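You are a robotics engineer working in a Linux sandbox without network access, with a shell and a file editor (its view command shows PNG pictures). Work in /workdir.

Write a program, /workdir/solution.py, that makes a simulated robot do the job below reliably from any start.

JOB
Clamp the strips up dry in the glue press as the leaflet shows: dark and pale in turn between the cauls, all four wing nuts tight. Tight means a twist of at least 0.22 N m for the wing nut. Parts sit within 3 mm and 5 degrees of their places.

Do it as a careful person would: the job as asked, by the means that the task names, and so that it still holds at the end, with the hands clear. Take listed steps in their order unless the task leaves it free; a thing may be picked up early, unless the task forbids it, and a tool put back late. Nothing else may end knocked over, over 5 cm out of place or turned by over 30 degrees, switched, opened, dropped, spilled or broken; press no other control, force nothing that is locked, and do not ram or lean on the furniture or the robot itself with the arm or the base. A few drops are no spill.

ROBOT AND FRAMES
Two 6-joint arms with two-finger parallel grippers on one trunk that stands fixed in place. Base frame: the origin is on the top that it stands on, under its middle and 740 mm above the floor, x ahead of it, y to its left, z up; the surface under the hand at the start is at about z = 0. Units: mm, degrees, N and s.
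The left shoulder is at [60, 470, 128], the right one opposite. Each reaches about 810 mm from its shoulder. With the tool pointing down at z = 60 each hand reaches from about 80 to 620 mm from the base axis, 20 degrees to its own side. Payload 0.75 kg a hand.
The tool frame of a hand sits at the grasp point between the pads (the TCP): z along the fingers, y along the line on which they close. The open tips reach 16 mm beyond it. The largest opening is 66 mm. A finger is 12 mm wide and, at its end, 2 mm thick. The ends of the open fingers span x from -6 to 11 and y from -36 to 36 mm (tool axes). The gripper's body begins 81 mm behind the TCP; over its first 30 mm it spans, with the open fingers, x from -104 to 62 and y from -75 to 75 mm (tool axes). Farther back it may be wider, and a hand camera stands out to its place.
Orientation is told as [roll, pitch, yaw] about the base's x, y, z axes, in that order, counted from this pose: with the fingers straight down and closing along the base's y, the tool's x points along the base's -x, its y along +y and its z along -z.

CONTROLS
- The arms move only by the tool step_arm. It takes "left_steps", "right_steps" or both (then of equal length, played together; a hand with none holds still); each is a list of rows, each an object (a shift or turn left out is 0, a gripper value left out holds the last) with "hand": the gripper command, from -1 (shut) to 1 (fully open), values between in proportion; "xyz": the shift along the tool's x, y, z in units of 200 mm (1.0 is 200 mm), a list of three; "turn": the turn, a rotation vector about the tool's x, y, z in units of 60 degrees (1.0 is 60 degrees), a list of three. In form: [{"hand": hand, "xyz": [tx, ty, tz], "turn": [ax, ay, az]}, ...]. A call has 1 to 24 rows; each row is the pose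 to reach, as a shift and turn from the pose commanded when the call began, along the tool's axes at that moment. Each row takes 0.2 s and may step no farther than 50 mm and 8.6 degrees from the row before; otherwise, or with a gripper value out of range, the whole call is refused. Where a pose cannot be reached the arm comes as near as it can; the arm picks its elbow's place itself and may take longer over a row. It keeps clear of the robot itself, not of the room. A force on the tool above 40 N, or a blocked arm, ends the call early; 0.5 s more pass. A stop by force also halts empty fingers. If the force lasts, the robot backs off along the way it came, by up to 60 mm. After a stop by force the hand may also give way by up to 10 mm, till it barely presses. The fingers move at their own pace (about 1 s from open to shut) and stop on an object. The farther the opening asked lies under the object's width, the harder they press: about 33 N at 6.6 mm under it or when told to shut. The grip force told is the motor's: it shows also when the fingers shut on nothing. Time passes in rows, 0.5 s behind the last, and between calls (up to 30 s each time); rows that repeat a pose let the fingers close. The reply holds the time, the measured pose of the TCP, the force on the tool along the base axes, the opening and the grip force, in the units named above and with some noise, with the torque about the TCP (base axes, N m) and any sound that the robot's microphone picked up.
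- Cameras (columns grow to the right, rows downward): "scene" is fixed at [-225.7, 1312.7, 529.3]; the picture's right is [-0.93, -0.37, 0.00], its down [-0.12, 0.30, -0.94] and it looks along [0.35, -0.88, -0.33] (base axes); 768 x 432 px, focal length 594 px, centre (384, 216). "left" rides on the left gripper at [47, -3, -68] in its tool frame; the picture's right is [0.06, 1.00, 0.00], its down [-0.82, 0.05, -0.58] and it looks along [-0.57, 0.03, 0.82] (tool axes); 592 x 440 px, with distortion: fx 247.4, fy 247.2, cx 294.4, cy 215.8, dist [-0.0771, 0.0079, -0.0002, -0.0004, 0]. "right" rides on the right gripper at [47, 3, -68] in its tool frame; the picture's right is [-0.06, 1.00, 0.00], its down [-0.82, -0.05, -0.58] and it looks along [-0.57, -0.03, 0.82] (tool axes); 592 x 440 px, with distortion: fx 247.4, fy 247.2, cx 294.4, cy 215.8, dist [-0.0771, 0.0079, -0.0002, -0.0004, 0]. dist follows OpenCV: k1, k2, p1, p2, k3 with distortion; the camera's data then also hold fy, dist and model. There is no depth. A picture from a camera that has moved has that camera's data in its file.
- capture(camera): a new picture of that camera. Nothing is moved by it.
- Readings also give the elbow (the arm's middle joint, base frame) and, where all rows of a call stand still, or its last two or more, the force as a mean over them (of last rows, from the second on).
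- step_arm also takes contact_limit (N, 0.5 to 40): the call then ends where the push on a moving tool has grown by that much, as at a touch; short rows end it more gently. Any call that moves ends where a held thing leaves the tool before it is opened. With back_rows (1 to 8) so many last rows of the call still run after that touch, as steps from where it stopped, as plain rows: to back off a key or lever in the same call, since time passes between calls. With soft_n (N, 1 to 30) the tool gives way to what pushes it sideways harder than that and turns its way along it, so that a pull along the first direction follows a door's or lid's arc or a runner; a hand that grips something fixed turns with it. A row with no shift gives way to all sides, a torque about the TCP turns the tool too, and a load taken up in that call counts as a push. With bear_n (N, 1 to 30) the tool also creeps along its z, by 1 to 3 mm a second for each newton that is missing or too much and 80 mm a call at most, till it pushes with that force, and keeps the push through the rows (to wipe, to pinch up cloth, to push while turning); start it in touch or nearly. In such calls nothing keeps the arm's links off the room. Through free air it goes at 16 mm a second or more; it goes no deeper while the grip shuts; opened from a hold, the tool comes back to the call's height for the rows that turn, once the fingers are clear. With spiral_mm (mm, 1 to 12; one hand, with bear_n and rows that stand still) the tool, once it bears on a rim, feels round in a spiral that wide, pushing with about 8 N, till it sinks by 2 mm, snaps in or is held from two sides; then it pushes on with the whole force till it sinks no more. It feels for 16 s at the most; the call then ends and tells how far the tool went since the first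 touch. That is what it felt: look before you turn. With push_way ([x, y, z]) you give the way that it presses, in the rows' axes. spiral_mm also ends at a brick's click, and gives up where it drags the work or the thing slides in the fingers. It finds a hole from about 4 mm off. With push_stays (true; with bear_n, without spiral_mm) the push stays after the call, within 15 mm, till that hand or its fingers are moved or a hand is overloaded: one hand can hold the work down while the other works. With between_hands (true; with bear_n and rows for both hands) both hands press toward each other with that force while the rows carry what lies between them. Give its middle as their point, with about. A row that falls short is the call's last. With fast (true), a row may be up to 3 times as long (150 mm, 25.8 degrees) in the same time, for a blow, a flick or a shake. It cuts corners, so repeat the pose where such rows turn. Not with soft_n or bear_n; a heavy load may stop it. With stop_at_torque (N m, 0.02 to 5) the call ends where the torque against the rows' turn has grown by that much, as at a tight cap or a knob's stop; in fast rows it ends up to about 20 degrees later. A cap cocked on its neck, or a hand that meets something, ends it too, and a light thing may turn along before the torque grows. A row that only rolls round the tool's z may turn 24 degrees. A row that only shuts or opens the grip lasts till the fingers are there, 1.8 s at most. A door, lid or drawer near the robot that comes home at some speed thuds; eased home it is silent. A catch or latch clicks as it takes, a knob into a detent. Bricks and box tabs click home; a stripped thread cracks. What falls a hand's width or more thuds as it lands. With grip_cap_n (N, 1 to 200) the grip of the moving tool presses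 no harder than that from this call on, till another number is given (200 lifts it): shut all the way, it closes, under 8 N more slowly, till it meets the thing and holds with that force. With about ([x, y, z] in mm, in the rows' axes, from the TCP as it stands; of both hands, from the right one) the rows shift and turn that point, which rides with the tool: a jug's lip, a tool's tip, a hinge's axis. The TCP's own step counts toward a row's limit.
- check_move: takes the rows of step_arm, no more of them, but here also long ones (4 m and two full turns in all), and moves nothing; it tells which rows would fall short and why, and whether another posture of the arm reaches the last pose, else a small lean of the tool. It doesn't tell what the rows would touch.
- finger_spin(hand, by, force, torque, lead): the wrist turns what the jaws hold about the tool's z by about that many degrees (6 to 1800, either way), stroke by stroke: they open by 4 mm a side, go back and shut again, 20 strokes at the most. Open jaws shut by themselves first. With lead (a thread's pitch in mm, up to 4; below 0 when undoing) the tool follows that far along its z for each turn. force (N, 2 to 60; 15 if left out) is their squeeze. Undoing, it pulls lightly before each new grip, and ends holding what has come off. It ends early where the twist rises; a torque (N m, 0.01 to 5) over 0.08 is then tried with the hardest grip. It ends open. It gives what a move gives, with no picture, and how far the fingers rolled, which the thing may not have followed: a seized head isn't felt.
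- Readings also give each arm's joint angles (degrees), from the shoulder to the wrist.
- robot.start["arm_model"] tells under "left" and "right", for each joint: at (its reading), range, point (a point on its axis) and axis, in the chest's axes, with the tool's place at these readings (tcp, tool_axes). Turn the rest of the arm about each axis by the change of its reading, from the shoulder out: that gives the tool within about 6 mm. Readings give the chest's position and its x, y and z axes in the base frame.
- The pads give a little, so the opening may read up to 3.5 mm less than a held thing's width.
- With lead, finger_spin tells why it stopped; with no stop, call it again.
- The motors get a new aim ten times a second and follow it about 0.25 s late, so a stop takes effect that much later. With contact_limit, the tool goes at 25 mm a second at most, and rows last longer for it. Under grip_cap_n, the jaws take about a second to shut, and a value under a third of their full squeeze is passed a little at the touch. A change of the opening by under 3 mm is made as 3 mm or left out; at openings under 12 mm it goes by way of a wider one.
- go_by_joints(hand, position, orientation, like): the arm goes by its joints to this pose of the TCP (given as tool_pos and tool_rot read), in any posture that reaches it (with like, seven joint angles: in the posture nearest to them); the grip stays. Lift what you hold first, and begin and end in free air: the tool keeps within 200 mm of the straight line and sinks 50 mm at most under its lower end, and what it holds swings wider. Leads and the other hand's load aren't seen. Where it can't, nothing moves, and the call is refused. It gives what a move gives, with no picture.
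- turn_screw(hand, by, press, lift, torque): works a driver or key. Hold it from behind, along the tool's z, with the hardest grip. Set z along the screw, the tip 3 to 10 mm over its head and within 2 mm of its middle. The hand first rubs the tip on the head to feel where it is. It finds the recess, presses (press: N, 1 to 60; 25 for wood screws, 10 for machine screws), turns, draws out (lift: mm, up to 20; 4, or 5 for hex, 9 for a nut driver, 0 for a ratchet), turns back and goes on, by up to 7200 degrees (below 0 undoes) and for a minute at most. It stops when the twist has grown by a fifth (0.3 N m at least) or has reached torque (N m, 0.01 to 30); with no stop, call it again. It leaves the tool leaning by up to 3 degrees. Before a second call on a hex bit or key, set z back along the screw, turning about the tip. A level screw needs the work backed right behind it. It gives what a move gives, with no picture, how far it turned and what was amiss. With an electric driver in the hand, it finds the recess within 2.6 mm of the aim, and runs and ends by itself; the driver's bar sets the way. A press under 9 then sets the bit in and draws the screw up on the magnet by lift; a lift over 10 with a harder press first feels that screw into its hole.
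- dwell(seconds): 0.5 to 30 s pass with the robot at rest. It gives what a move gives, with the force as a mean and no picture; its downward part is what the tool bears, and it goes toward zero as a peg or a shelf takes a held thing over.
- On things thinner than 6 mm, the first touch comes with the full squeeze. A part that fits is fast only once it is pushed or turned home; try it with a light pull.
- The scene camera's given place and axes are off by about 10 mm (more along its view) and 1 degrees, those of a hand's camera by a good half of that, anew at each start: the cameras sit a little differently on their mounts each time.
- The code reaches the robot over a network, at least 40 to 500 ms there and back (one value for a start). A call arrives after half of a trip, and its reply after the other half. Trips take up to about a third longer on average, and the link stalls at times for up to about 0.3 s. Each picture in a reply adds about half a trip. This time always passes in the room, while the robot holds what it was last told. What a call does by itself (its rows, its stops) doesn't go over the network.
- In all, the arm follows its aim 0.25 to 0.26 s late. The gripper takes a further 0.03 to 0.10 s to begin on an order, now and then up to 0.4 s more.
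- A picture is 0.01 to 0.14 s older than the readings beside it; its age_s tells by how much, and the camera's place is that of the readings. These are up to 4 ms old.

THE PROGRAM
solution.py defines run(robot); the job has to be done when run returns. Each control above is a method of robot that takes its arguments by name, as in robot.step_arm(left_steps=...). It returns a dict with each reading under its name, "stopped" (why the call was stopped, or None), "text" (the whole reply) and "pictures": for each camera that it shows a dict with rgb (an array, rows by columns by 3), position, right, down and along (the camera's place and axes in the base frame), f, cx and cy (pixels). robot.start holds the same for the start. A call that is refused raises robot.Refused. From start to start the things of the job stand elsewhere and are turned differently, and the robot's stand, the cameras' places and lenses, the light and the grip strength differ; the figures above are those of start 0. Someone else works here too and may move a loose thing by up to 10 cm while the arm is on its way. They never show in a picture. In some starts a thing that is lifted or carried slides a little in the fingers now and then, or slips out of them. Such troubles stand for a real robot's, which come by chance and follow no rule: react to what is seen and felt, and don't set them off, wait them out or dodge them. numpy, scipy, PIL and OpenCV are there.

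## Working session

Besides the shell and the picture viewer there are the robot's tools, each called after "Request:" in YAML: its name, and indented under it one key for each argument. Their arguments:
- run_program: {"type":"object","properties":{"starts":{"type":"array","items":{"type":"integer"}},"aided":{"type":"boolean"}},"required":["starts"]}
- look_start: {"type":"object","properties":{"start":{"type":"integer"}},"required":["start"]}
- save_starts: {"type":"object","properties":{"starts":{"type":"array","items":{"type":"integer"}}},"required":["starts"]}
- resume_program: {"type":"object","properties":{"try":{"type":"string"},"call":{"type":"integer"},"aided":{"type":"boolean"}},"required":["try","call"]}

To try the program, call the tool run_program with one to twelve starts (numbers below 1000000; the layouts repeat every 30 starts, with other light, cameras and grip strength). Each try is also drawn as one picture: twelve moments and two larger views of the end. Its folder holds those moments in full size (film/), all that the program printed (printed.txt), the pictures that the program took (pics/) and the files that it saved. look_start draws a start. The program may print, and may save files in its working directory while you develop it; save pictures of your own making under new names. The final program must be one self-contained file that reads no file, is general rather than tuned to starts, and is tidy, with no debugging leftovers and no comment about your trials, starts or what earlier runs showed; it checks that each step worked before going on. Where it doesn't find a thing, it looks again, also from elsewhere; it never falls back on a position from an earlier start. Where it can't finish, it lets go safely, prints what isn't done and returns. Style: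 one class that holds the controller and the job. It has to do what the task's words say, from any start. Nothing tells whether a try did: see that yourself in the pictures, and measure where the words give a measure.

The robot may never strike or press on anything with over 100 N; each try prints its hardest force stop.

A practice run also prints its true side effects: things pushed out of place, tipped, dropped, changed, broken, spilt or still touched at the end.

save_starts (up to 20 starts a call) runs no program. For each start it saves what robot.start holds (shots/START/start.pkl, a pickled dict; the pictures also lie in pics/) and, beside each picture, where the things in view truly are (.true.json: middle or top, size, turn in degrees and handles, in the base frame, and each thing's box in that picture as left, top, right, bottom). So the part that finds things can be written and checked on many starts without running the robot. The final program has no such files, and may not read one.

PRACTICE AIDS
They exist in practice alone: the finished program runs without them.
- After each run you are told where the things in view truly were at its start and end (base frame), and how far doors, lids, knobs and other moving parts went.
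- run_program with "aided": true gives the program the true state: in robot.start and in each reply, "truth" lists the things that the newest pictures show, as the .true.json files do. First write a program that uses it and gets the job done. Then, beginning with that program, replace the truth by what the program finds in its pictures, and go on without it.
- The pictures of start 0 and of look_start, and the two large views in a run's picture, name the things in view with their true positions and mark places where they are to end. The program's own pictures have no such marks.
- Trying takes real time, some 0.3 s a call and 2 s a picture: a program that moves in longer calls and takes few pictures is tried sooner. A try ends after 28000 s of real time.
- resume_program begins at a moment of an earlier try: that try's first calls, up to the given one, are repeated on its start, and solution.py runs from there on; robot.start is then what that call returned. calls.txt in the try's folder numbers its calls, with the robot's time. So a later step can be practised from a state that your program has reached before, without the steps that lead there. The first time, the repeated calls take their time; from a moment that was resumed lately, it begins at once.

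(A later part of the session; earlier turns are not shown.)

```bash
cd /workdir; cat src/p8_handle.py
```

```text
    # ------------------------------------------------------------ handling

    def rest(self, thing, pose, shift=3.0, turn=3.0):
        """Expect a thing to rest at about this pose."""
        thing.holder, thing.lost = None, False
        if thing.shape is PIN and lean(pose) < 45:
            pose = pose if pose[2, 2] > 0 else pose @ turned(x=180)
            self.assume(thing, pose, (0.4, 0.4, 1, turn, turn, 0), (0, 0, -40))
        else:
            self.assume(thing, pose, (shift, shift, 0.3, 0.5, 0.5, turn * (thing.shape is not WASHER)), thing.shape.centre)
        if thing.shape is NUT and lean(pose) > 45:
            # A nut on its side rolls on its hub till a wing touches.
            roll = 15 * np.r_[9 * RAD * np.cross(pose[:3, 2], UP), pose[:3, 2]]
            self.cov[thing.slot, thing.slot] += np.outer(roll, roll)

    def free_around(self, cloud, shape, pose):
        """Clearance of a thing on the table from a cloud and the side walls."""
        corners = apply(pose, shape.corners)
        return min(gap_to(cloud, [(pose, shape)], 45), *(arm.wall - (arm.side * corners[:, 1]).max() for arm in self.arms))

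    def table_goals(self, shape, attitudes):
        """Goals for a small part on the barest spot of each arm's side; attitudes are (pose, yaws, cost)."""
        cloud, goals = self.obstacles(), []
        for arm in self.arms:
            spots = [(350 + x, arm.side * (400 + y), 0) for x in range(-120, 121, 30) for y in range(-210, 121, 30)]
            spot = max(spots, key=lambda spot: self.free_around(cloud, shape, frame(spot))
                       - math.hypot(spot[0] - 350, abs(spot[1]) - 400) / 30)
            goals += [make_goal(shifted(pose, spot), 35, 0, cost, False)
                      for attitude, yaws, cost in attitudes for pose in resting(shape, attitude, yaws)]
        return goals

    def make_room(self, plank, grips, goals):
        """Slide a plank, with the fingertips on its top, to where it can be taken."""
        cloud, start, shifts = self.obstacles(but=plank), plank.pose, []
        least = min(self.free_around(cloud, plank.shape, start), 8) - 1
        for angle in range(0, 360, 30):
            for distance in range(15, 91, 15):
                shift = distance * turned(z=angle)[:3, 0]
                gap = self.free_around(cloud, plank.shape, shifted(start, shift))
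                if gap < least:
                    break
                shifts.append((distance / 5 - gap, shift))
        for _, shift in sorted(shifts, key=lambda option: option[0])[:10]:
            plank.pose = shifted(start, shift)
            then = self.plan(plank, grips, goals)
            plank.pose = start
            plan = then and then.gap > 3 and self.plan(plank, touch_grips(plank.shape),
                                                       [make_goal(shifted(start, shift), 30)])
            if plan:
                if self.approach(plan):
                    self.slide(plan, shift)
                return True
        return False

    def slide(self, plan, shift):
        arm, plank = plan.arm, plan.thing
        tool = shifted(plank.pose @ plan.grip, -6 * UP)
        self.glide(arm, shifted(tool, 14 * UP))
        self.glide(arm, tool, 8, free=False)
        self.glide(arm, shifted(tool, 1.1 * shift), 6, free=False)
        self.rise(arm, HOVER)
        self.rest(plank, shifted(plank.pose, 0.7 * shift), 0.4 * size(shift), 6)
        if not self.measure(self.look(arm), plank):
            self.find_again(plank)

    def rise(self, arm, height):
        self.glide(arm, self.within_reach(arm, shifted(self.tool(arm), height * UP)), 12)

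    def approach(self, plan):
        """Bring the open hand over a thing; tell whether the thing is still as planned."""
        thing, expected = plan.thing, plan.thing.pose
        self.travel(plan.arm, shifted(expected @ plan.grip, HOVER * UP), plan.opening)
        self.rest(thing, expected)
        if not self.measure(self.look(plan.arm), thing):
            self.find_again(thing)
            return False
        return size(thing.pose[:3, 3] - expected[:3, 3]) < 5 and size(turn_between(expected, thing.pose)) < 6

    def choose(self, name, ways):
        """Plan for the handiest thing of a name that can be taken; None after making room for one."""
        things = sorted((thing for thing in self.named(name) if not thing.placed),
                        key=lambda thing: size(thing.pose[:3, 3] - self.press.pose[:3, 3]) + 10 * lean(thing.pose))
        tight = None
        for thing in things:
            plan = self.plan(thing, *ways(thing))
            if plan and (plan.gap > 2.5 or name not in PLANKS):
                return plan
            tight = tight or plan
        if name in PLANKS and any(self.make_room(thing, *ways(thing)) for thing in things):
            return None
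        if tight is None:
            raise Trouble(f"there is no way to take a {name}")
        return tight

    def fetch(self, name, ways):
        """Pick up a thing of a name for its place; ways(thing) gives the grips and the goals."""
        for _ in range(10):
            plan = self.choose(name, ways)
            if plan and self.approach(plan):
                self.pick(plan)
                if plan.goal.final:
                    return plan
                self.put_down(plan)
        raise Trouble(f"the hand did not get a {name}")

    @staticmethod
    def pick_pose(plan):
        """The planned tool pose, shifted and turned about the vertical as its thing has been since."""
        planned, now = plan.origin @ plan.grip, plan.thing.pose @ plan.grip
        twist = np.r_[apply(now, PINCH) - apply(planned, PINCH), 0, 0, turn_between(planned, now)[2]]
        return twisted(planned, twist, apply(planned, PINCH))

    def pick(self, plan):
        arm, thing = plan.arm, plan.thing
        self.glide(arm, shifted(self.pick_pose(plan), 20 * UP), width=plan.opening)
        if not self.measure(self.look(arm), thing):
            thing.lost = True
            raise Trouble(f"the {thing.name} is not where it was")
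        tool = self.pick_pose(plan)
        self.settle(arm, shifted(tool, 16 * UP), 1.2, tries=2)
        self.glide(arm, shifted(tool, 3 * UP), 8)
        self.glide(arm, tool, 8)
        self.settle(arm, tool, 0.8, tries=3)
        if thing.shape is WASHER and thing.pose[2, 3] - self.level(tool[:3, 3]) < 4:
            # A washer that lies flat is only caught with the fingertips right down.
            self.glide(arm, shifted(tool, -2 * UP), 4, free=False)
        self.set_fingers(arm, 0)
        if not -4.5 < arm.width - plan.width < 2.5:
            self.set_fingers(arm, plan.opening)
            thing.lost = True
            raise Trouble(f"the fingers missed the {thing.name}")
        plan.origin, pose = thing.pose, inverse(self.tool(arm)) @ thing.pose
        thing.holder, thing.plan = arm, plan
        self.assume(thing, pose, (0.8, 1, 0.8, 1.5, 1.5, 1.5), apply(inverse(pose), PINCH))
        self.rise(arm, 35)
        self.check_hold(thing)

    def check_hold(self, thing):
        """Feel that a thing is still in the fingers, and see how it sits there unless it is hidden."""
        if thing.holder.width < thing.plan.width - 6:
            raise Trouble(f"the {thing.name} has slipped out of the fingers")
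        view = self.look(thing.holder)
        if (len(self.marks(view, thing, self.where(thing), np.zeros(3)).points) > 25
                and not self.measure(view, thing, FAINT, SLIPS)):
            raise Trouble(f"the {thing.name} is not seen in the fingers")

    def present(self, thing, pose, tolerance):
        """Bring a held thing exactly to a pose in free air."""
        tool = pose @ inverse(thing.pose)
        self.glide(thing.holder, tool, 10)
        self.settle(thing.holder, tool, tolerance, apply(thing.pose, thing.shape.keys))

    def lower(self, thing, pose, speed=6):
        self.glide(thing.holder, pose @ inverse(thing.pose), speed, free=False)

    def let_go(self, plan, pose, rise=25):
        self.set_fingers(plan.arm, plan.opening)
        self.rest(plan.thing, pose)
        self.rise(plan.arm, rise)

    def put_down(self, plan):
        """Set a held thing down on the table, and see how it has come to rest."""
        arm, thing, pose = plan.arm, plan.thing, plan.goal.pose
        tool = pose @ plan.grip
        self.travel(arm, shifted(tool, plan.goal.rise * UP))
        self.measure(self.look(arm), thing, FAINT, SLIPS)
        lowest = apply(tool @ thing.pose, thing.shape.corners)[:, 2].min()
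        self.glide(arm, shifted(tool, (8 - lowest) * UP), 10)
        self.glide(arm, shifted(tool, max(0.5 - lowest, -1) * UP), 5, free=False)
        self.let_go(plan, pose)
        if thing.shape is NUT and lean(pose) < 45:
            self.rest(thing, frame(pose[:3, 3] * (1, 1, 0), (0, 0, heading(pose[:, 0]))), 4, 8)
        if not self.measure(self.look(arm), thing, FAIR):
            self.find_again(thing)

    def lay_aside(self, thing):
        """Empty the hand: a plank goes back to where it lay, a small part onto the bare table."""
        plan = thing.plan
        if thing.name in PLANKS:
            goals = [make_goal(plan.origin, HOVER, final=False)]
        else:
            goals = self.table_goals(thing.shape, [(plan.origin, range(0, 360, 15), 0)])
        plan.goal = min(goals, key=lambda goal: self.strain(plan.arm, goal.pose @ plan.grip)
                        + self.strain(plan.arm, shifted(goal.pose @ plan.grip, goal.rise * UP)))
        self.put_down(plan)

    def poke(self, thing, entry, enough):
        """Lower a held thing gently from just above its entry pose; tell whether it sinks far enough."""
        self.present(thing, shifted(entry, 3 * UP), 0.8)
        for push in np.arange(5, enough + 6, 3.3):
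            self.lower(thing, shifted(entry, -push * UP), 4)
            self.check_hold(thing)
            sunk = apply(entry, thing.shape.keys) - apply(self.where(thing), thing.shape.keys)
            if sunk[:, 2].min() > enough:
                return size(sunk[:, :2].mean(0)) < 3
        return False

    def thread(self, thing, entries, enough=3.3):
        """Start a held thing onto its posts or into its hole; entries() are its poses as it just meets them."""
        arm = thing.holder
        for _ in range(6):
            self.travel(arm, shifted(entries()[0], 20 * UP) @ inverse(thing.pose))
            self.check_hold(thing)
            self.present(thing, shifted(entries()[0], 7 * UP), 1.5)
            self.check_hold(thing)
            if all(self.poke(thing, entry, enough) for entry in entries()):
                return
            self.rise(arm, 20)
            if thing.name in LAYERS:
                self.inspect(arm)
        raise Trouble(f"the {thing.name} does not go in")
```

```bash
cd /workdir; cat src/p9_job.py; cat dev/build.py
```

```text
    # --------------------------------------------------------------- steps

    def at_seat(self, name, seat):
        """The placed thing of this name that is at a seat, or None."""
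        for thing in self.named(name):
            offset = np.abs(thing.pose[:3, 3] - (self.press.pose @ seat)[:3, 3])
            if thing.placed and (offset < (15, 15, 15 if name not in LAYERS else 9)).all():
                return thing
        return None

    def bring(self, name, seat, spins, grips, depth, spare=0.0, entries=None, enough=3.3):
        """Fetch a thing and start it on its way down to a seat on the press, which lies depth below the entry."""
        goals = [make_goal(self.press.pose @ seat @ spin, depth + 22, spare) for spin in spins]
        plan = self.fetch(name, lambda thing: grips(thing, goals))
        seat = inverse(self.press.pose) @ plan.goal.pose
        self.thread(plan.thing, lambda: entries(plan) if entries else [shifted(self.press.pose @ seat, depth * UP)], enough)
        return plan, self.press.pose @ seat

    def leave(self, plan, pose, height, rise=25):
        """Lower a threaded thing to a height over its seat, and let it go."""
        self.lower(plan.thing, shifted(pose, height * UP), 8)
        self.let_go(plan, pose, rise)
        plan.thing.placed = True

    def check_seat(self, view, thing, spread):
        """See that a thing is where it was left; otherwise it counts as lost."""
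        self.assume(thing, thing.pose, spread, thing.pivot)
        if not self.measure(view, thing):
            thing.lost = True
            raise Trouble(f"the {thing.name} is not seen in its place")

    def inspect(self, arm):
        """Look down on the press, and see how the pins stand."""
        view = self.peek(arm, apply(self.press.pose, (0, 0, 100)), 170, slant=10, facing=0)
        for pin in self.named("guide pin"):
            if pin.placed:
                pose = shifted(pin.pose, (PIN_TOP - 51 - pin.pose[2, 3]) * UP)
                self.assume(pin, pose, (0.4, 0.4, 0.15, 1.5, 1.5, 0), (0, 0, -40))
                self.measure(view, pin)
        return view

    def set_pin(self, hole):
        seat = frame((*hole, PIN_TOP - 51))
        if not self.at_seat("guide pin", seat):
            spins = [turned(x=end) @ turned(z=spin) for end in (0, 180) for spin in range(0, 360, 15)]
            plan, pose = self.bring("guide pin", seat, spins, lambda pin, goals: (pin_grips(), goals), HOLE_DEPTH,
                                    enough=7)
            self.leave(plan, pose, -2, 35)
        pin = self.at_seat("guide pin", seat)
        self.check_seat(self.inspect(self.nearest_arm(pin.pose[:3, 3])), pin, (0.4, 0.4, 1, 1.5, 1.5, 0))

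    def pin_entries(self, plan):
        """A plank's poses as it meets the pins: both at once, or one after the other if they splay."""
        keys = plan.thing.shape.keys
        tops = sorted((np.r_[apply(pin.pose, (0, 0, 51))[:2], PIN_TOP] for pin in self.named("guide pin")),
                      key=lambda top: -top @ plan.goal.pose[:3, 0])
        level = turned(z=heading(tops[0] - tops[1]))
        if abs(size(tops[0] - tops[1]) - size(keys[0] - keys[1])) < 1.5:
            return [shifted(level, np.mean(tops - apply(level, keys), 0))]
        slanted = [level @ turned(y=slant) for slant in (3.5, 2.5)]
        return [shifted(pose, top - apply(pose, key)) for pose, top, key in zip(slanted, tops, keys)]

    def stack(self, name, level):
        shape = PLANKS[name][0]
        seat = frame((0, 0, level + shape.thickness / 2), (0, 0, 90))
        if not self.at_seat(name, seat):
            plan, pose = self.bring(name, seat, (turned(), turned(z=180)), lambda plank, goals: (plank_grips(shape), goals),
                                    PIN_TOP - level, min(32, PIN_TOP - level - 8), self.pin_entries)
            self.leave(plan, pose, plan.fall - 1)
        plank = self.at_seat(name, seat)
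        self.check_seat(self.inspect(self.nearest_arm(plank.pose[:3, 3])), plank, (1, 1, 2, 1, 1, 0.5))
        self.rest(plank, self.press.pose @ seat, 1, 0.5)

    def lay_batten(self, y):
        seat = frame((0, y, STACK_TOP + BATTEN.thickness / 2))
        if not self.at_seat("cross batten", seat):
            plan, pose = self.bring("cross batten", seat, (turned(), turned(z=180)),
                                    lambda batten, goals: (plank_grips(BATTEN), goals), STUD_TOP - STACK_TOP, 12)
            self.leave(plan, pose, plan.fall - 1)
        batten = self.at_seat("cross batten", seat)
        arm = self.nearest_arm(batten.pose[:3, 3])
        self.check_seat(self.peek(arm, batten.pose[:3, 3], 150, facing=-90 * arm.side), batten, (1, 1, 2, 1, 1, 1))
        self.rest(batten, self.press.pose @ seat, 1, 1)

    def set_washer(self, stud):
        seat = frame((*stud, (BATTEN_TOP + WASHER_TOP) / 2))
        if not self.at_seat("washer", seat):
            plan, pose = self.bring("washer", seat, yawed(180, 15), lambda washer, goals: (washer_grips(), goals),
                                    STUD_TOP - BATTEN_TOP)
            self.leave(plan, pose, 2)
            self.check_seat(self.look(plan.arm), plan.thing, (0.5, 0.5, 2, 1, 1, 0))
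        self.rest(self.at_seat("washer", seat), self.press.pose @ seat, 0.5)

    def nut_ways(self, nut, goals):
        """A nut that stands goes to its stud; one that lies is stood up on the table, or first laid level there."""
        tipped = math.acos(min(1.0, nut.pose[2, 2])) / RAD
        if tipped < 45:
            return nut_grips(), goals
        lying = turned(z=-heading(nut.pose[:, 2])) @ shifted(nut.pose, -nut.pose[:3, 3])
        level = turned(y=90) @ turned(z=math.copysign(90, lying[1, 0]))
        attitudes = [(turned(y=short - tipped) @ lying, range(0, 360, 20), short / 10) for short in (0, 12, 24)]
        return lying_grips(inverse(lying)), self.table_goals(NUT, attitudes + [(level, range(90, 271, 15), 8)])

    def set_nut(self, stud):
        """Put a nut on a stud and run it down to just over its washer."""
        seat = frame((*stud, STUD_TOP - 4.5))
        if not self.at_seat("wing nut", seat):
            plan, pose = self.bring("wing nut", seat, yawed(180, 15), self.nut_ways, 4.5, enough=2.6)
            self.leave(plan, pose, -1)
        nut = self.at_seat("wing nut", seat)
        nut.stud, nut.drags, nut.arm = stud, [], self.nearest_arm(nut.pose[:3, 3])
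        self.assume(nut, nut.pose, (0.5, 0.5, 1.5, 2, 2, 5))
        for _ in range(20):
            self.reach_wings(nut)
            to_go = (nut.pose[2, 3] - WASHER_TOP - 0.7) / PITCH * 360
            if to_go < 60 and nut.drags:
                return
            self.turn_nut(nut, np.clip(to_go, 30, 180), self.spin)
        raise Trouble("the wing nut does not run down")

    def reach_wings(self, nut):
        """Set the open fingers beside the wing tips of a nut on its stud, with the wrist wound back."""
        def grip():
            centre = np.r_[nut.pose[:2, 3], nut.pose[2, 3] + 19]
            poses = [hand_pose(centre, heading(nut.pose[:, 0]) + facing) for facing in (90, 270)]
            return min(poses, key=lambda pose: abs(joint_angles(arm.side, inverse(arm.base.pose) @ pose)[0][5]
                                                   - arm.offset[5] - arm.side * 70))

        arm = nut.arm
        if size(self.tool(arm)[:3, 3] - grip()[:3, 3]) < 4:
            self.roll(arm, arm.side * (arm.q[5] - self.joints_for(arm, grip())[5]), 22)
        else:
            self.travel(arm, grip(), WING_SPAN + 12)
        view = self.look(arm)
        self.measure(view, self.at_seat("washer", frame((*nut.stud, WASHER_TOP))))
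        if not self.measure(view, nut, SEEN, [(0.5, 0.5, 2, 3, 3, 20)]):
            nut.lost = True
            raise Trouble("the wing nut is not seen on its stud")
        self.settle(arm, grip(), 1.3, [np.zeros(3), (0, 15, 0)], 3)

    def turn_nut(self, nut, angle, way):
        """One clockwise stroke, of the angle at most, made in the given way; return what that tells."""
        arm = nut.arm
        self.set_fingers(arm, 0)
        start, held = arm.q[5], abs(arm.width - WING_SPAN + 1) < 4
        result = way(nut, min(angle, arm.side * start + 162)) if held else None
        self.set_fingers(arm, WING_SPAN + 12)
        nut.went = arm.side * (start - arm.q[5])
        nut.pose = shifted(nut.pose @ turned(z=-nut.went), -nut.went / 360 * PITCH * UP)
        self.doubt(nut, (0.15, 0.15, 0.3, 0.7, 0.7, 6))
        return result

    def roll(self, arm, angle, pace, **options):
        """Turn the wrist clockwise, by pace a row; return the twist against that, infinite after a stop."""
        arm.way[5] = -arm.side * np.sign(angle)
        angles = [*np.linspace(0, angle, int(abs(angle) / pace) + 2)[1:], angle]
        stopped = self.send(arm, [arm.command - arm.side * each * np.eye(6)[5] for each in angles], **options)
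        return math.inf if stopped else arm.reply[arm.name + "_ft_torque"][2]

    def spin(self, nut, angle):
        """Turn a nut quickly; tell whether it ran freely, in which case the twist is the wrist's own friction."""
        twist = self.roll(nut.arm, angle, 20 if nut.pose[2, 3] > WASHER_TOP + 0.5 else 7.9, stop_at_torque=0.22)
        free = twist < np.median(nut.drags or [0.3]) + 0.25
        nut.drags += [twist] * bool(free)
        return free

    def creep(self, nut, angle):
        """Turn a nut in small steps; tell whether it got tight."""
        drag, twist = np.median(nut.drags), 0.0
        while angle > 0 and twist < TIGHT:
            step = np.clip((TIGHT + 0.02 - twist) / TWIST_PER_DEGREE, 1.5, 5)
            twist, angle = self.roll(nut.arm, step, 9) - drag, angle - step
        return TIGHT <= twist < math.inf

    def tighten(self):
        """Draw the nuts down in turn, so that the battens stay level, till a whole round finds all of them tight."""
        nuts = [self.at_seat("wing nut", frame((*stud, WASHER_TOP))) for stud in STUDS]
        for stud, nut in zip(STUDS, nuts):
            if nut is None:
                self.set_nut(stud)
                return self.tighten()
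        for nut in nuts:
            for _ in range(6):
                self.reach_wings(nut)
                if not self.turn_nut(nut, 180, self.spin):
                    break
        firm = 0
        for nut in itertools.islice(itertools.cycle(nuts), 60):
            self.reach_wings(nut)
            firm = firm + 1 if self.turn_nut(nut, 100, self.creep) and nut.went < 25 else 0
            if firm == len(nuts):
                return None
        raise Trouble("the wing nuts do not get tight")

    def empty_hands(self):
        """Lay aside what the hands still hold, note what they have lost, and raise them."""
        for arm in self.arms:
            thing = self.held(arm)
            if thing:
                self.send(arm, [arm.command] * 5)
                if arm.width < thing.plan.width - 6:
                    thing.pose, thing.holder, thing.lost = self.where(thing), None, True
            if arm.at_work:
                self.set_fingers(arm, arm.asked if self.held(arm) else min(OPEN, max(arm.asked, arm.width + 8)))
                with contextlib.suppress(NoWay):
                    self.rise(arm, 30)
            if self.held(arm):
                self.lay_aside(thing)

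    def recover(self):
        self.empty_hands()
        self.find_lost()

    def persist(self, step, *arguments):
        """Do a step; after a mishap, put things right and do it again."""
        for attempt in range(6):
            try:
                if attempt:
                    self.recover()
                return step(*arguments)
            except Trouble as trouble:
                if attempt == 5:
                    raise
                print(f"Trying again, as {trouble}.")

    def steps(self):
        """The job in the leaflet's order: words, method and arguments."""
        yield "finding the parts", self.survey
        for hole in PIN_HOLES:
            yield "guide pins", self.set_pin, hole
        level = PRESS_TOP
        for name in LAYERS:
            yield "stack of cauls and strips", self.stack, name, level
            level += PLANKS[name][0].thickness
        for y in (64, -64):
            yield "cross battens", self.lay_batten, y
        yield "washers", self.find_nuts
        for stud in STUDS:
            yield "washers", self.set_washer, stud
        for stud in STUDS:
            yield "wing nuts", self.set_nut, stud
        yield "tightening", self.tighten

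    def work(self):
        steps = list(self.steps())
        try:
            while steps:
                self.persist(*steps[0][1:])
                steps.pop(0)
            print("Done: the strips are clamped up and all four wing nuts are tight.")
        except (Trouble, self.robot.Refused) as trouble:
            print(f"Not done, as {trouble}: {', '.join(dict.fromkeys(step[0] for step in steps))}.")
            with contextlib.suppress(Trouble, self.robot.Refused):
                self.empty_hands()
        for arm in self.arms:
            with contextlib.suppress(Trouble, self.robot.Refused):
                self.park(arm)


def run(robot):
    GluePress(robot).work()
import glob,sys
src=''.join(open(f).read() for f in sorted(glob.glob('/workdir/src/p*.py')))
open('/workdir/job.py','w').write(src)
if len(sys.argv)>1 and sys.argv[1]=='final': open('/workdir/solution.py','w').write(src)
elif len(sys.argv)>1: open('/workdir/solution.py','w').write(src+'\n\nDEV=%r\n'%dict(a.split('=') for a in sys.argv[2:])+open('/workdir/dev/hooks.py').read())
```

Request:
resume_program:
  try: "030_start6"
  call: 800

```text
start 6: the program ran to its end; ended at 1851 s after 54 calls; force stops 0; side effects: none; picture: runs/033_start6/film.png
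truly, at the start (base frame, mm): green caul middle [281.0, 189.0, 6.0], turned -1.0 degrees; dark strip middle [269.0, 263.0, 5.0], turned 6.0 degrees; pale strip middle [318.0, -271.0, 5.0], turned -2.0 degrees; dark strip middle [338.0, 334.0, 5.0], turned 0.0 degrees; pale strip middle [338.0, -334.0, 5.0], turned 0.0 degrees; dark strip middle [383.0, 498.0, 5.0], turned -28.0 degrees; pale strip middle [314.0, -464.0, 5.0], turned 135.0 degrees; green caul middle [298.0, -194.0, 6.0], turned -3.0 degrees; cross batten middle [407.0, 74.0, 8.0], turned -83.0 degrees; cross batten middle [389.0, -65.0, 8.0], turned -72.0 degrees; guide pin middle [500.0, 128.0, 54.0], turned -89.0 degrees; guide pin middle [506.0, -152.0, 54.0], turned -89.0 degrees; wide washer middle [473.0, 81.0, 28.0], turned -89.0 degrees; wide washer middle [475.0, 19.0, 28.0], turned -89.0 degrees; wide washer middle [476.0, -43.0, 28.0], turned -89.0 degrees; wide washer middle [477.0, -105.0, 28.0], turned -89.0 degrees
truly, at the end (base frame, mm): green caul middle [293.0, 0.0, 34.0], turned -90.0 degrees; dark strip middle [292.0, 1.0, 45.0], turned -90.0 degrees; pale strip middle [293.0, 0.0, 55.0], turned 90.0 degrees; dark strip middle [293.0, 0.0, 65.0], turned -90.0 degrees; pale strip middle [293.0, 0.0, 75.0], turned 90.0 degrees; dark strip middle [292.0, 1.0, 85.0], turned -90.0 degrees; pale strip middle [293.0, -1.0, 95.0], turned -90.0 degrees; green caul middle [292.0, 0.0, 106.0], turned 90.0 degrees; cross batten middle [293.0, -65.0, 120.0], turned 0.0 degrees; cross batten middle [293.0, 64.0, 120.0], turned 179.0 degrees; wing nut middle [251.0, -64.0, 144.0], turned 16.0 degrees; wing nut middle [335.0, 64.0, 143.0], turned 6.0 degrees; wing nut middle [367.0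, -399.0, 8.0], turned 101.0 degrees; sash stile middle [303.0, 710.0, 13.0], turned -90.0 degrees; sash mullion middle [363.0, 710.0, 8.0], turned -90.0 degrees; sash stile middle [243.0, 710.0, 13.0], turned -90.0 degrees
>> hub 35 h -0.1 [-1.25 -3.7   0.01  0.06  0.1  -1.36] lean 0 [ -27.75 -145.04   17.76] 826
found wing nut 854 moved [7.23 0.65 4.75] lean 59 placed False
Traceback (most recent call last):
  File "solution.py", line 1929, in run
    if 'exp' in DEV: exec(open(DEV['exp']).read(), dict(globals(), job=job, s=job))
                     ~~~~^^^^^^^^^^^^^^^^^^^^^^^^^^^^^^^^^^^^^^^^^^^^^^^^^^^^^^^^^^
  File "<string>"
>> ine 6, in do
  File "solution.py", line 1400, in approach
    thing, expected = plan.thing, plan.thing.pose
                      ^^^^^^^^^^
AttributeError: 'NoneType' object has no attribute 'thing'

end: stage 0 call 854 pics 19 wall 119 cpu 71
```

```bash
cd /workdir; ls runs/033_start6/pics; cat dev/sheet.py; cat dev/hooks.py; tail -40 runs/033_start6/log.txt
```

```text
866_right.json
866_right.png
867_right.json
867_right.png
870_right.json
870_right.png
872_right.json
872_right.png
880_right.json
880_right.png
882_right.json
882_right.png
886_right.json
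886_right.png
888_right.json
888_right.png
890_right.json
890_right.png
892_right.json
892_right.png
894_right.json
894_right.png
896_right.json
896_right.png
902_right.json
902_right.png
905_right.json
905_right.png
910_right.json
910_right.png
912_right.json
912_right.png
914_right.json
914_right.png
916_right.json
916_right.png
919_right.json
919_right.png
921_right.json
921_right.png
import sys,cv2,glob,numpy as np
# sheet.py run cols scale n1 n2 ...   (n: call number, or a-b)
run,cols,k=sys.argv[1],int(sys.argv[2]),float(sys.argv[3]);F=sorted(glob.glob(f'/workdir/runs/{run}*/ov/*.jpg'));S=[]
for a in sys.argv[4:]:
    lo,hi=(a.split('-')*2)[:2];S+=[f for f in F if int(lo)<=int(f[-8:-4])<=int(hi)]
I=[]
for f in S:
    im=cv2.resize(cv2.imread(f),None,fx=k/2,fy=k/2,interpolation=cv2.INTER_AREA);cv2.putText(im,f[-8:-4],(5,20),0,.6,(0,255,255),2);I.append(im)
while len(I)%cols:I.append(0*I[0])
cv2.imwrite('/workdir/v/m.png',np.vstack([np.hstack(I[i:i+cols]) for i in range(0,len(I),cols)]))
# ---------------------------------------------------------------- dev hooks
import os, pickle, time, traceback, builtins
def print(*a, **k):
    t = ' '.join(str(x) for x in a)
    with open('log.txt', 'a') as f: f.write(t + '\n')
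    if DEV.get('v') == '1' or t.startswith(('end', 'Tr', 'Not', 'found', 'Done', '>>')) or '!!' in t: builtins.print(t[:DEV.get('v') and 2000 or 260])
np.set_printoptions(precision=2, suppress=True, linewidth=200)
SHAPES = {k: v for k, v in globals().items() if isinstance(v, Record) and hasattr(v, 'cloud')}
class Pk(pickle.Pickler):
    def persistent_id(self, o):
        if isinstance(o, Record):
            for k, v in SHAPES.items():
                if o is v: return k
class Up(pickle.Unpickler):
    def persistent_load(self, k): return SHAPES[k]
    def find_class(self, m, n): return Record if n == 'Record' else super().find_class(m, n)
import sys, types
_m = types.ModuleType('devrec'); _m.Record = Record; sys.modules['devrec'] = _m; Record.__module__ = 'devrec'
class Counted:
    def __init__(s, robot, n=0): s.r, s.n, s.start, s.Refused, s.pics, s.truth = robot, n, robot.start, robot.Refused, 0, None
    def __getattr__(s, name):
        f = getattr(s.r, name)
        def g(**kw):
            r = f(**kw); s.n += 1
            if name == 'capture': s.pics += 1
            if r.get('truth'): s.truth = r['truth']
            first = r.get('text', '').split('\nt:')[0]
            if r.get('stopped') or any(w in r.get('text', '') for w in ('short', 'out of reach', 'sound', 'heard', 'click', 'thud', 'crack')): print(f'   [{s.n}]', '--' if 'torque grew' in str(r.get('stopped')) and 'crack' not in r['text'] else '!!', str(r.get("stopped"))[:110], '|', [l[:110] for l in r['text'].split('\n') if any(w in l for w in ('short', 'sound', 'heard', 'click', 'thud', 'crack'))])
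            return r
        return g
STAGES = ('persist',)
class Dev(GluePress):
    stage = 0; skip = 0; depth = 0; ov = None
    def log(s, *a): print(f'   [{s.robot.n}]', *a)
    def recover(s):
        with open(f'state_{s.stage - 1:02d}_{s.robot.n}.pkl', 'wb') as fh: Pk(fh).dump(s.state())
        s.log('recover'); return super().recover()
    def flush(s):
        if s.ov is not None: cv2.imwrite(s.ov[1], s.ov[2], [cv2.IMWRITE_JPEG_QUALITY, 88])
        s.ov = None
    def snap(s, arm):
        v = super().snap(arm); v.n = s.robot.n; s.flush(); os.makedirs('ov', exist_ok=True); os.makedirs('views', exist_ok=True)
        s.ov = (v, f'ov/{v.n:04d}.jpg', cv2.resize(v.rgb[:, :, ::-1], None, fx=2, fy=2, interpolation=cv2.INTER_CUBIC))
        if s.rack and DEV.get('views', '1') == '1':
            with open(f'views/{v.n:04d}.pkl', 'wb') as f: Pk(f).dump((s.state(), v))
        return v
    def state(s): return {k: v for k, v in vars(s).items() if k not in ('robot', 'ov', 'depth', 'skip', 'stage', 'last_fit', 'trials', 'tq')}
    def measure(s, view, thing, *a, **k):
        s.trials = []; r = super().measure(view, thing, *a, **k); f = r or max(s.trials, key=lambda f: f.match); ms = '/'.join(f'{t.match:.2f}' + '*' * (t is f and len(s.trials) > 1) for t in s.trials); s.trials = []
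        if s.ov is not None and s.ov[0] is view and f is not None:
            m = s.marks(view, thing, s.where(thing) if r else f.pose, np.zeros(3))
            for u in (m.pixels + .5) * 2 - .5: cv2.circle(s.ov[2], (int(u[0] * 16), int(u[1] * 16)), 14, (0, 255, 0) if r else (0, 0, 255), -1, cv2.LINE_AA, 4)
            if s.rack and (thing not in (s.press, s.rack) or size(f.twist[:3]) > 1.5 and r or f.count > 60 and not r):
                s.log(f'see {getattr(thing, "name", "fingers")}{" held" if thing.holder else ""}: {"ok" if r else "NO"} {ms} n{f.count} twist', f.twist)
        return r
    def trial(s, *a, **k):
        f = super().trial(*a, **k); s.trials.append(f); return f
    def settle(s, arm, tool, tol, *a, **k):
        n = s.robot.n; s.trace = [s.tool(arm)[:3, 3] - tool[:3, 3]]; s.tgt = tool; r = super().settle(arm, tool, tol, *a, **k)
        s.log(f'settle {s.robot.n - n} -> {r:.2f} (tol {tol})', *[np.round(t, 1) for t in s.trace]); s.trace = None; return r
    def follow(s, arm, legs, *a, **k):
        q0 = arm.q; t0 = arm.trim.copy(); super().follow(arm, legs, *a, **k)
        if getattr(s, 'trace', None): s.trace.append(s.tool(arm)[:3, 3] - s.tgt[:3, 3])
        with open('moves.txt', 'a') as f: f.write(' '.join('%.3f' % x for x in np.r_[s.robot.n, arm.side, a[0], k.get('free', a[2] if len(a) > 2 else True), q0, legs[-1][-1], arm.q, arm.command, arm.way, s.tool(arm)[:3, 3] - s.tool(arm, legs[-1][-1])[:3, 3]]) + '\n')
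    def plan(s, thing, *a, **k):
        t = time.process_time(); p = super().plan(thing, *a, **k)
        if p:
            d = lambda M: f'at {M[:3,3].round()} lean {lean(M):.0f} q6 {s.solve(p.arm, M)[0][5]:.0f} str {s.solve(p.arm, M)[1]:.0f}'
            s.log(f'plan {thing.name}: {p.arm.name} cost {p.cost:.1f} gap {p.gap:.1f} fall {p.fall} open {p.opening} | {d(thing.pose @ p.grip)} -> {d(p.goal.pose @ p.grip)} ({time.process_time() - t:.1f}s)')
        else: s.log(f'plan {thing.name}: none ({time.process_time() - t:.1f}s)')
        return p
    def set_fingers(s, arm, w):
        super().set_fingers(arm, w)
        if w == 0 and s.depth_quiet(): s.log(f'grip {arm.width} force {arm.reply[arm.name + "_grasp_force"]}')
    def depth_quiet(s): return True
    def rel(s, t): return (inverse(s.press.pose) @ s.where(t))[:3, 3]
    def poke(s, thing, entry, enough):
        r = super().poke(thing, entry, enough); s.log('poke', r, 'off', s.where(thing)[:3, 3] - entry[:3, 3], 'lean %.1f' % lean(s.where(thing))); return r
    def check_seat(s, view, thing, spread):
        super().check_seat(view, thing, spread); s.log('seated', thing.name, s.rel(thing), 'lean %.1f' % lean(thing.pose))
    def reach_wings(s, nut):
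        super().reach_wings(nut); s.log('nut', s.rel(nut), 'head %.0f lean %.1f q6 %.0f' % (heading(nut.pose[:, 0]), lean(nut.pose), nut.arm.q[5]), nut.arm.name)
    def turn_nut(s, nut, angle, way):
        s.tq = []; r = super().turn_nut(nut, angle, way); s.log('turn %.0f went %.0f' % (angle, nut.went), r, 'drag', np.median(nut.drags or [0]), s.tq); return r
    def roll(s, arm, *a, **k):
        r = super().roll(arm, *a, **k); s.tq.append(r); return r
    def identify(s, views, thing, *a):
        n, f = super().identify(views, thing, *a)
        if s.rack and len(s.things) > 12 and f.match > 0.35: s.log('identify', n, '%.2f n%d' % (f.match, f.count), f.pose[:3, 3], 'lean %.0f roll %.0f' % (lean(f.pose), f.pose[2, 0] / RAD), s.colour(f.views, thing, f.pose))
        return n, f
    def find_again(s, thing):
        s.log('find_again', thing.name, thing.pose[:3, 3]); p = thing.pose; super().find_again(thing)
        if thing.name != 'wing nut' or thing.plan: print('found', thing.name, s.robot.n, 'moved', thing.pose[:3, 3] - p[:3, 3], 'lean %.0f' % lean(thing.pose), 'placed', thing.placed)
def staged(name):
    def f(s, *a, **k):
        if s.depth: return getattr(GluePress, name)(s, *a, **k)
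        s.stage += 1
        if s.stage <= s.skip: return
        if s.stage > int(DEV.get('last', 999)): raise KeyboardInterrupt
        print(f'== stage {s.stage} {name} {[getattr(x, '__name__', x) for x in a if not isinstance(x, Record)]} call {s.robot.n} wall {time.time() - s.t0:.0f} cpu {time.process_time():.0f}'); s.depth = 1
        try: r = getattr(GluePress, name)(s, *a, **k)
        finally: s.depth = 0
        with open(f'state_{s.stage:02d}_{s.robot.n}.pkl', 'wb') as fh: Pk(fh).dump(s.state())
        if s.stage == 1:
            for a in s.arms: print(a.name, 'wall', a.wall, 'offset', a.offset, 'mount', a.mount.pose[:3, 3] - a.told_mount[:3, 3], 'base', a.base.pose[:3, 3] - a.shoulder[:3, 3])
            print('leaflet', [(inverse(s.rack.pose) @ t.pose)[:3, 3] for t in s.named('leaflet')] or '!! none')
            print([(t.name, *t.pose[:2, 3].round().tolist(), round(heading(t.pose[:, 0]))) for t in s.things[:12]])
        return r
    return f
for _n in STAGES:
    if hasattr(GluePress, _n): setattr(Dev, _n, staged(_n))
def run(robot):
    if 'resume' in DEV:
        job = Dev.__new__(Dev); vars(job).update(Up(open(DEV['resume'], 'rb')).load())
        _, st, n = os.path.basename(DEV['resume'])[:-4].split('_'); job.robot = Counted(robot, int(n)); job.skip = int(st)
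    else: job = Dev(Counted(robot))
    job.t0 = time.time()
    try:
        for t in job.things: vars(t).setdefault('lost', False); vars(t).setdefault('plan', None)
        for a in job.arms: vars(a).setdefault('adrift', False)
        if DEV.get('nonuts'): job.things = [t for t in job.things if t.name != 'wing nut']
        if 'skip' in DEV: job.skip = int(DEV['skip'])
        if DEV.get('recover'): job.recover()
        if 'exp' in DEV: exec(open(DEV['exp']).read(), dict(globals(), job=job, s=job))
        else: job.work()
    except KeyboardInterrupt: pass
    except Exception: print(traceback.format_exc()[-1500:]); print('>>', traceback.format_exc()[-200:])
    job.flush(); print(f'end: stage {job.stage} call {job.robot.n} pics {job.robot.pics} wall {time.time() - job.t0:.0f} cpu {time.process_time():.0f}')
   [816] see wing nut held: ok 0.68*/0.69/0.65 n120 twist [ 0.11  0.19 -0.16 -0.96 -0.2   0.08]
   [818] settle 1 -> 0.33 (tol 1.5) [-1.5  0.6 -0.2] [ 0.2  0.3 -0.3]
   [826] see wing nut: ok 0.75 n103 twist [-1.25 -3.7   0.01  0.06  0.1  -1.36]
>> hub 35 h -0.1 [-1.25 -3.7   0.01  0.06  0.1  -1.36] lean 0 [ -27.75 -145.04   17.76] 826
   [826] plan wing nut: right cost 5.8 gap 3.8 fall 0 open 57.0 | at [ 467. -159.   40.] lean 40 q6 -105 str 483 -> at [ 360. -398.   14.] lean 40 q6 1 str 442 (0.2s)
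   [828] see wing nut: ok 0.63 n178 twist [-0.65  0.26 -0.26  0.24  0.38  0.21]
   [830] see wing nut: ok 0.64 n188 twist [-0.06  0.16 -0.06  0.08  0.15  0.32]
   [831] settle 1 -> 0.50 (tol 1.2) [-0.   0.5  4.8] [-0.3  0.3  0.4]
   [833] settle 0 -> 0.22 (tol 0.8) [-0.2 -0.1  0.4]
   [834] grip 43.9 force 24.6
   [836] see wing nut held: ok 0.66*/0.66/0.66 n198 twist [-0.61 -0.52 -0.    0.17  0.06  0.63]
   [839] see wing nut held: ok 0.61*/0.63/0.63 n201 twist [-0.13 -0.05 -0.3  -0.52 -0.16  0.1 ]
   [844] see wing nut: NO 0.33 n156 twist [ 7.34 -0.18 -0.7   6.71  0.92  4.66]
   [844] find_again wing nut [ 338.85 -401.97    8.86]
   [850] identify None 0.38 n312 [ 342.52 -402.74    4.7 ] lean 80 roll -1 [88.  95.  99.5]
   [850] identify None 0.38 n315 [ 342.35 -402.73    5.19] lean 81 roll -2 [87.5 94.  99.5]
   [850] identify wing nut 0.67 n303 [ 345.97 -401.42   14.3 ] lean 58 roll -1 [115.5 123.5 120.5]
   [850] identify wing nut 0.65 n305 [ 345.64 -401.56   15.98] lean 58 roll 1 [115. 123. 120.]
   [854] identify wing nut 0.68 n242 [ 346.08 -401.32   13.61] lean 59 roll -0 [129. 135. 128.]
found wing nut 854 moved [7.23 0.65 4.75] lean 59 placed False
   [854] plan wing nut: none (0.0s)
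Traceback (most recent call last):
  File "solution.py", line 1929, in run
    if 'exp' in DEV: exec(open(DEV['exp']).read(), dict(globals(), job=job, s=job))
                     ~~~~^^^^^^^^^^^^^^^^^^^^^^^^^^^^^^^^^^^^^^^^^^^^^^^^^^^^^^^^^^
  File "<string>", line 44, in <module>
  File "<string>", line 16, in hub
  File "<string>", line 6, in do
  File "solution.py", line 1400, in approach
    thing, expected = plan.thing, plan.thing.pose
                      ^^^^^^^^^^
AttributeError: 'NoneType' object has no attribute 'thing'

>> ine 6, in do
  File "solution.py", line 1400, in approach
    thing, expected = plan.thing, plan.thing.pose
                      ^^^^^^^^^^
AttributeError: 'NoneType' object has no attribute 'thing'

end: stage 0 call 854 pics 19 wall 119 cpu 71
```

```bash
cd /workdir; ls runs/033_start6/ov; python3 dev/sheet.py 033 3 0.8 811-854
```

```text
0801.jpg
0804.jpg
0806.jpg
0814.jpg
0816.jpg
0820.jpg
0822.jpg
0824.jpg
0826.jpg
0828.jpg
0830.jpg
0836.jpg
0839.jpg
0844.jpg
0846.jpg
0848.jpg
0850.jpg
0852.jpg
0854.jpg
```

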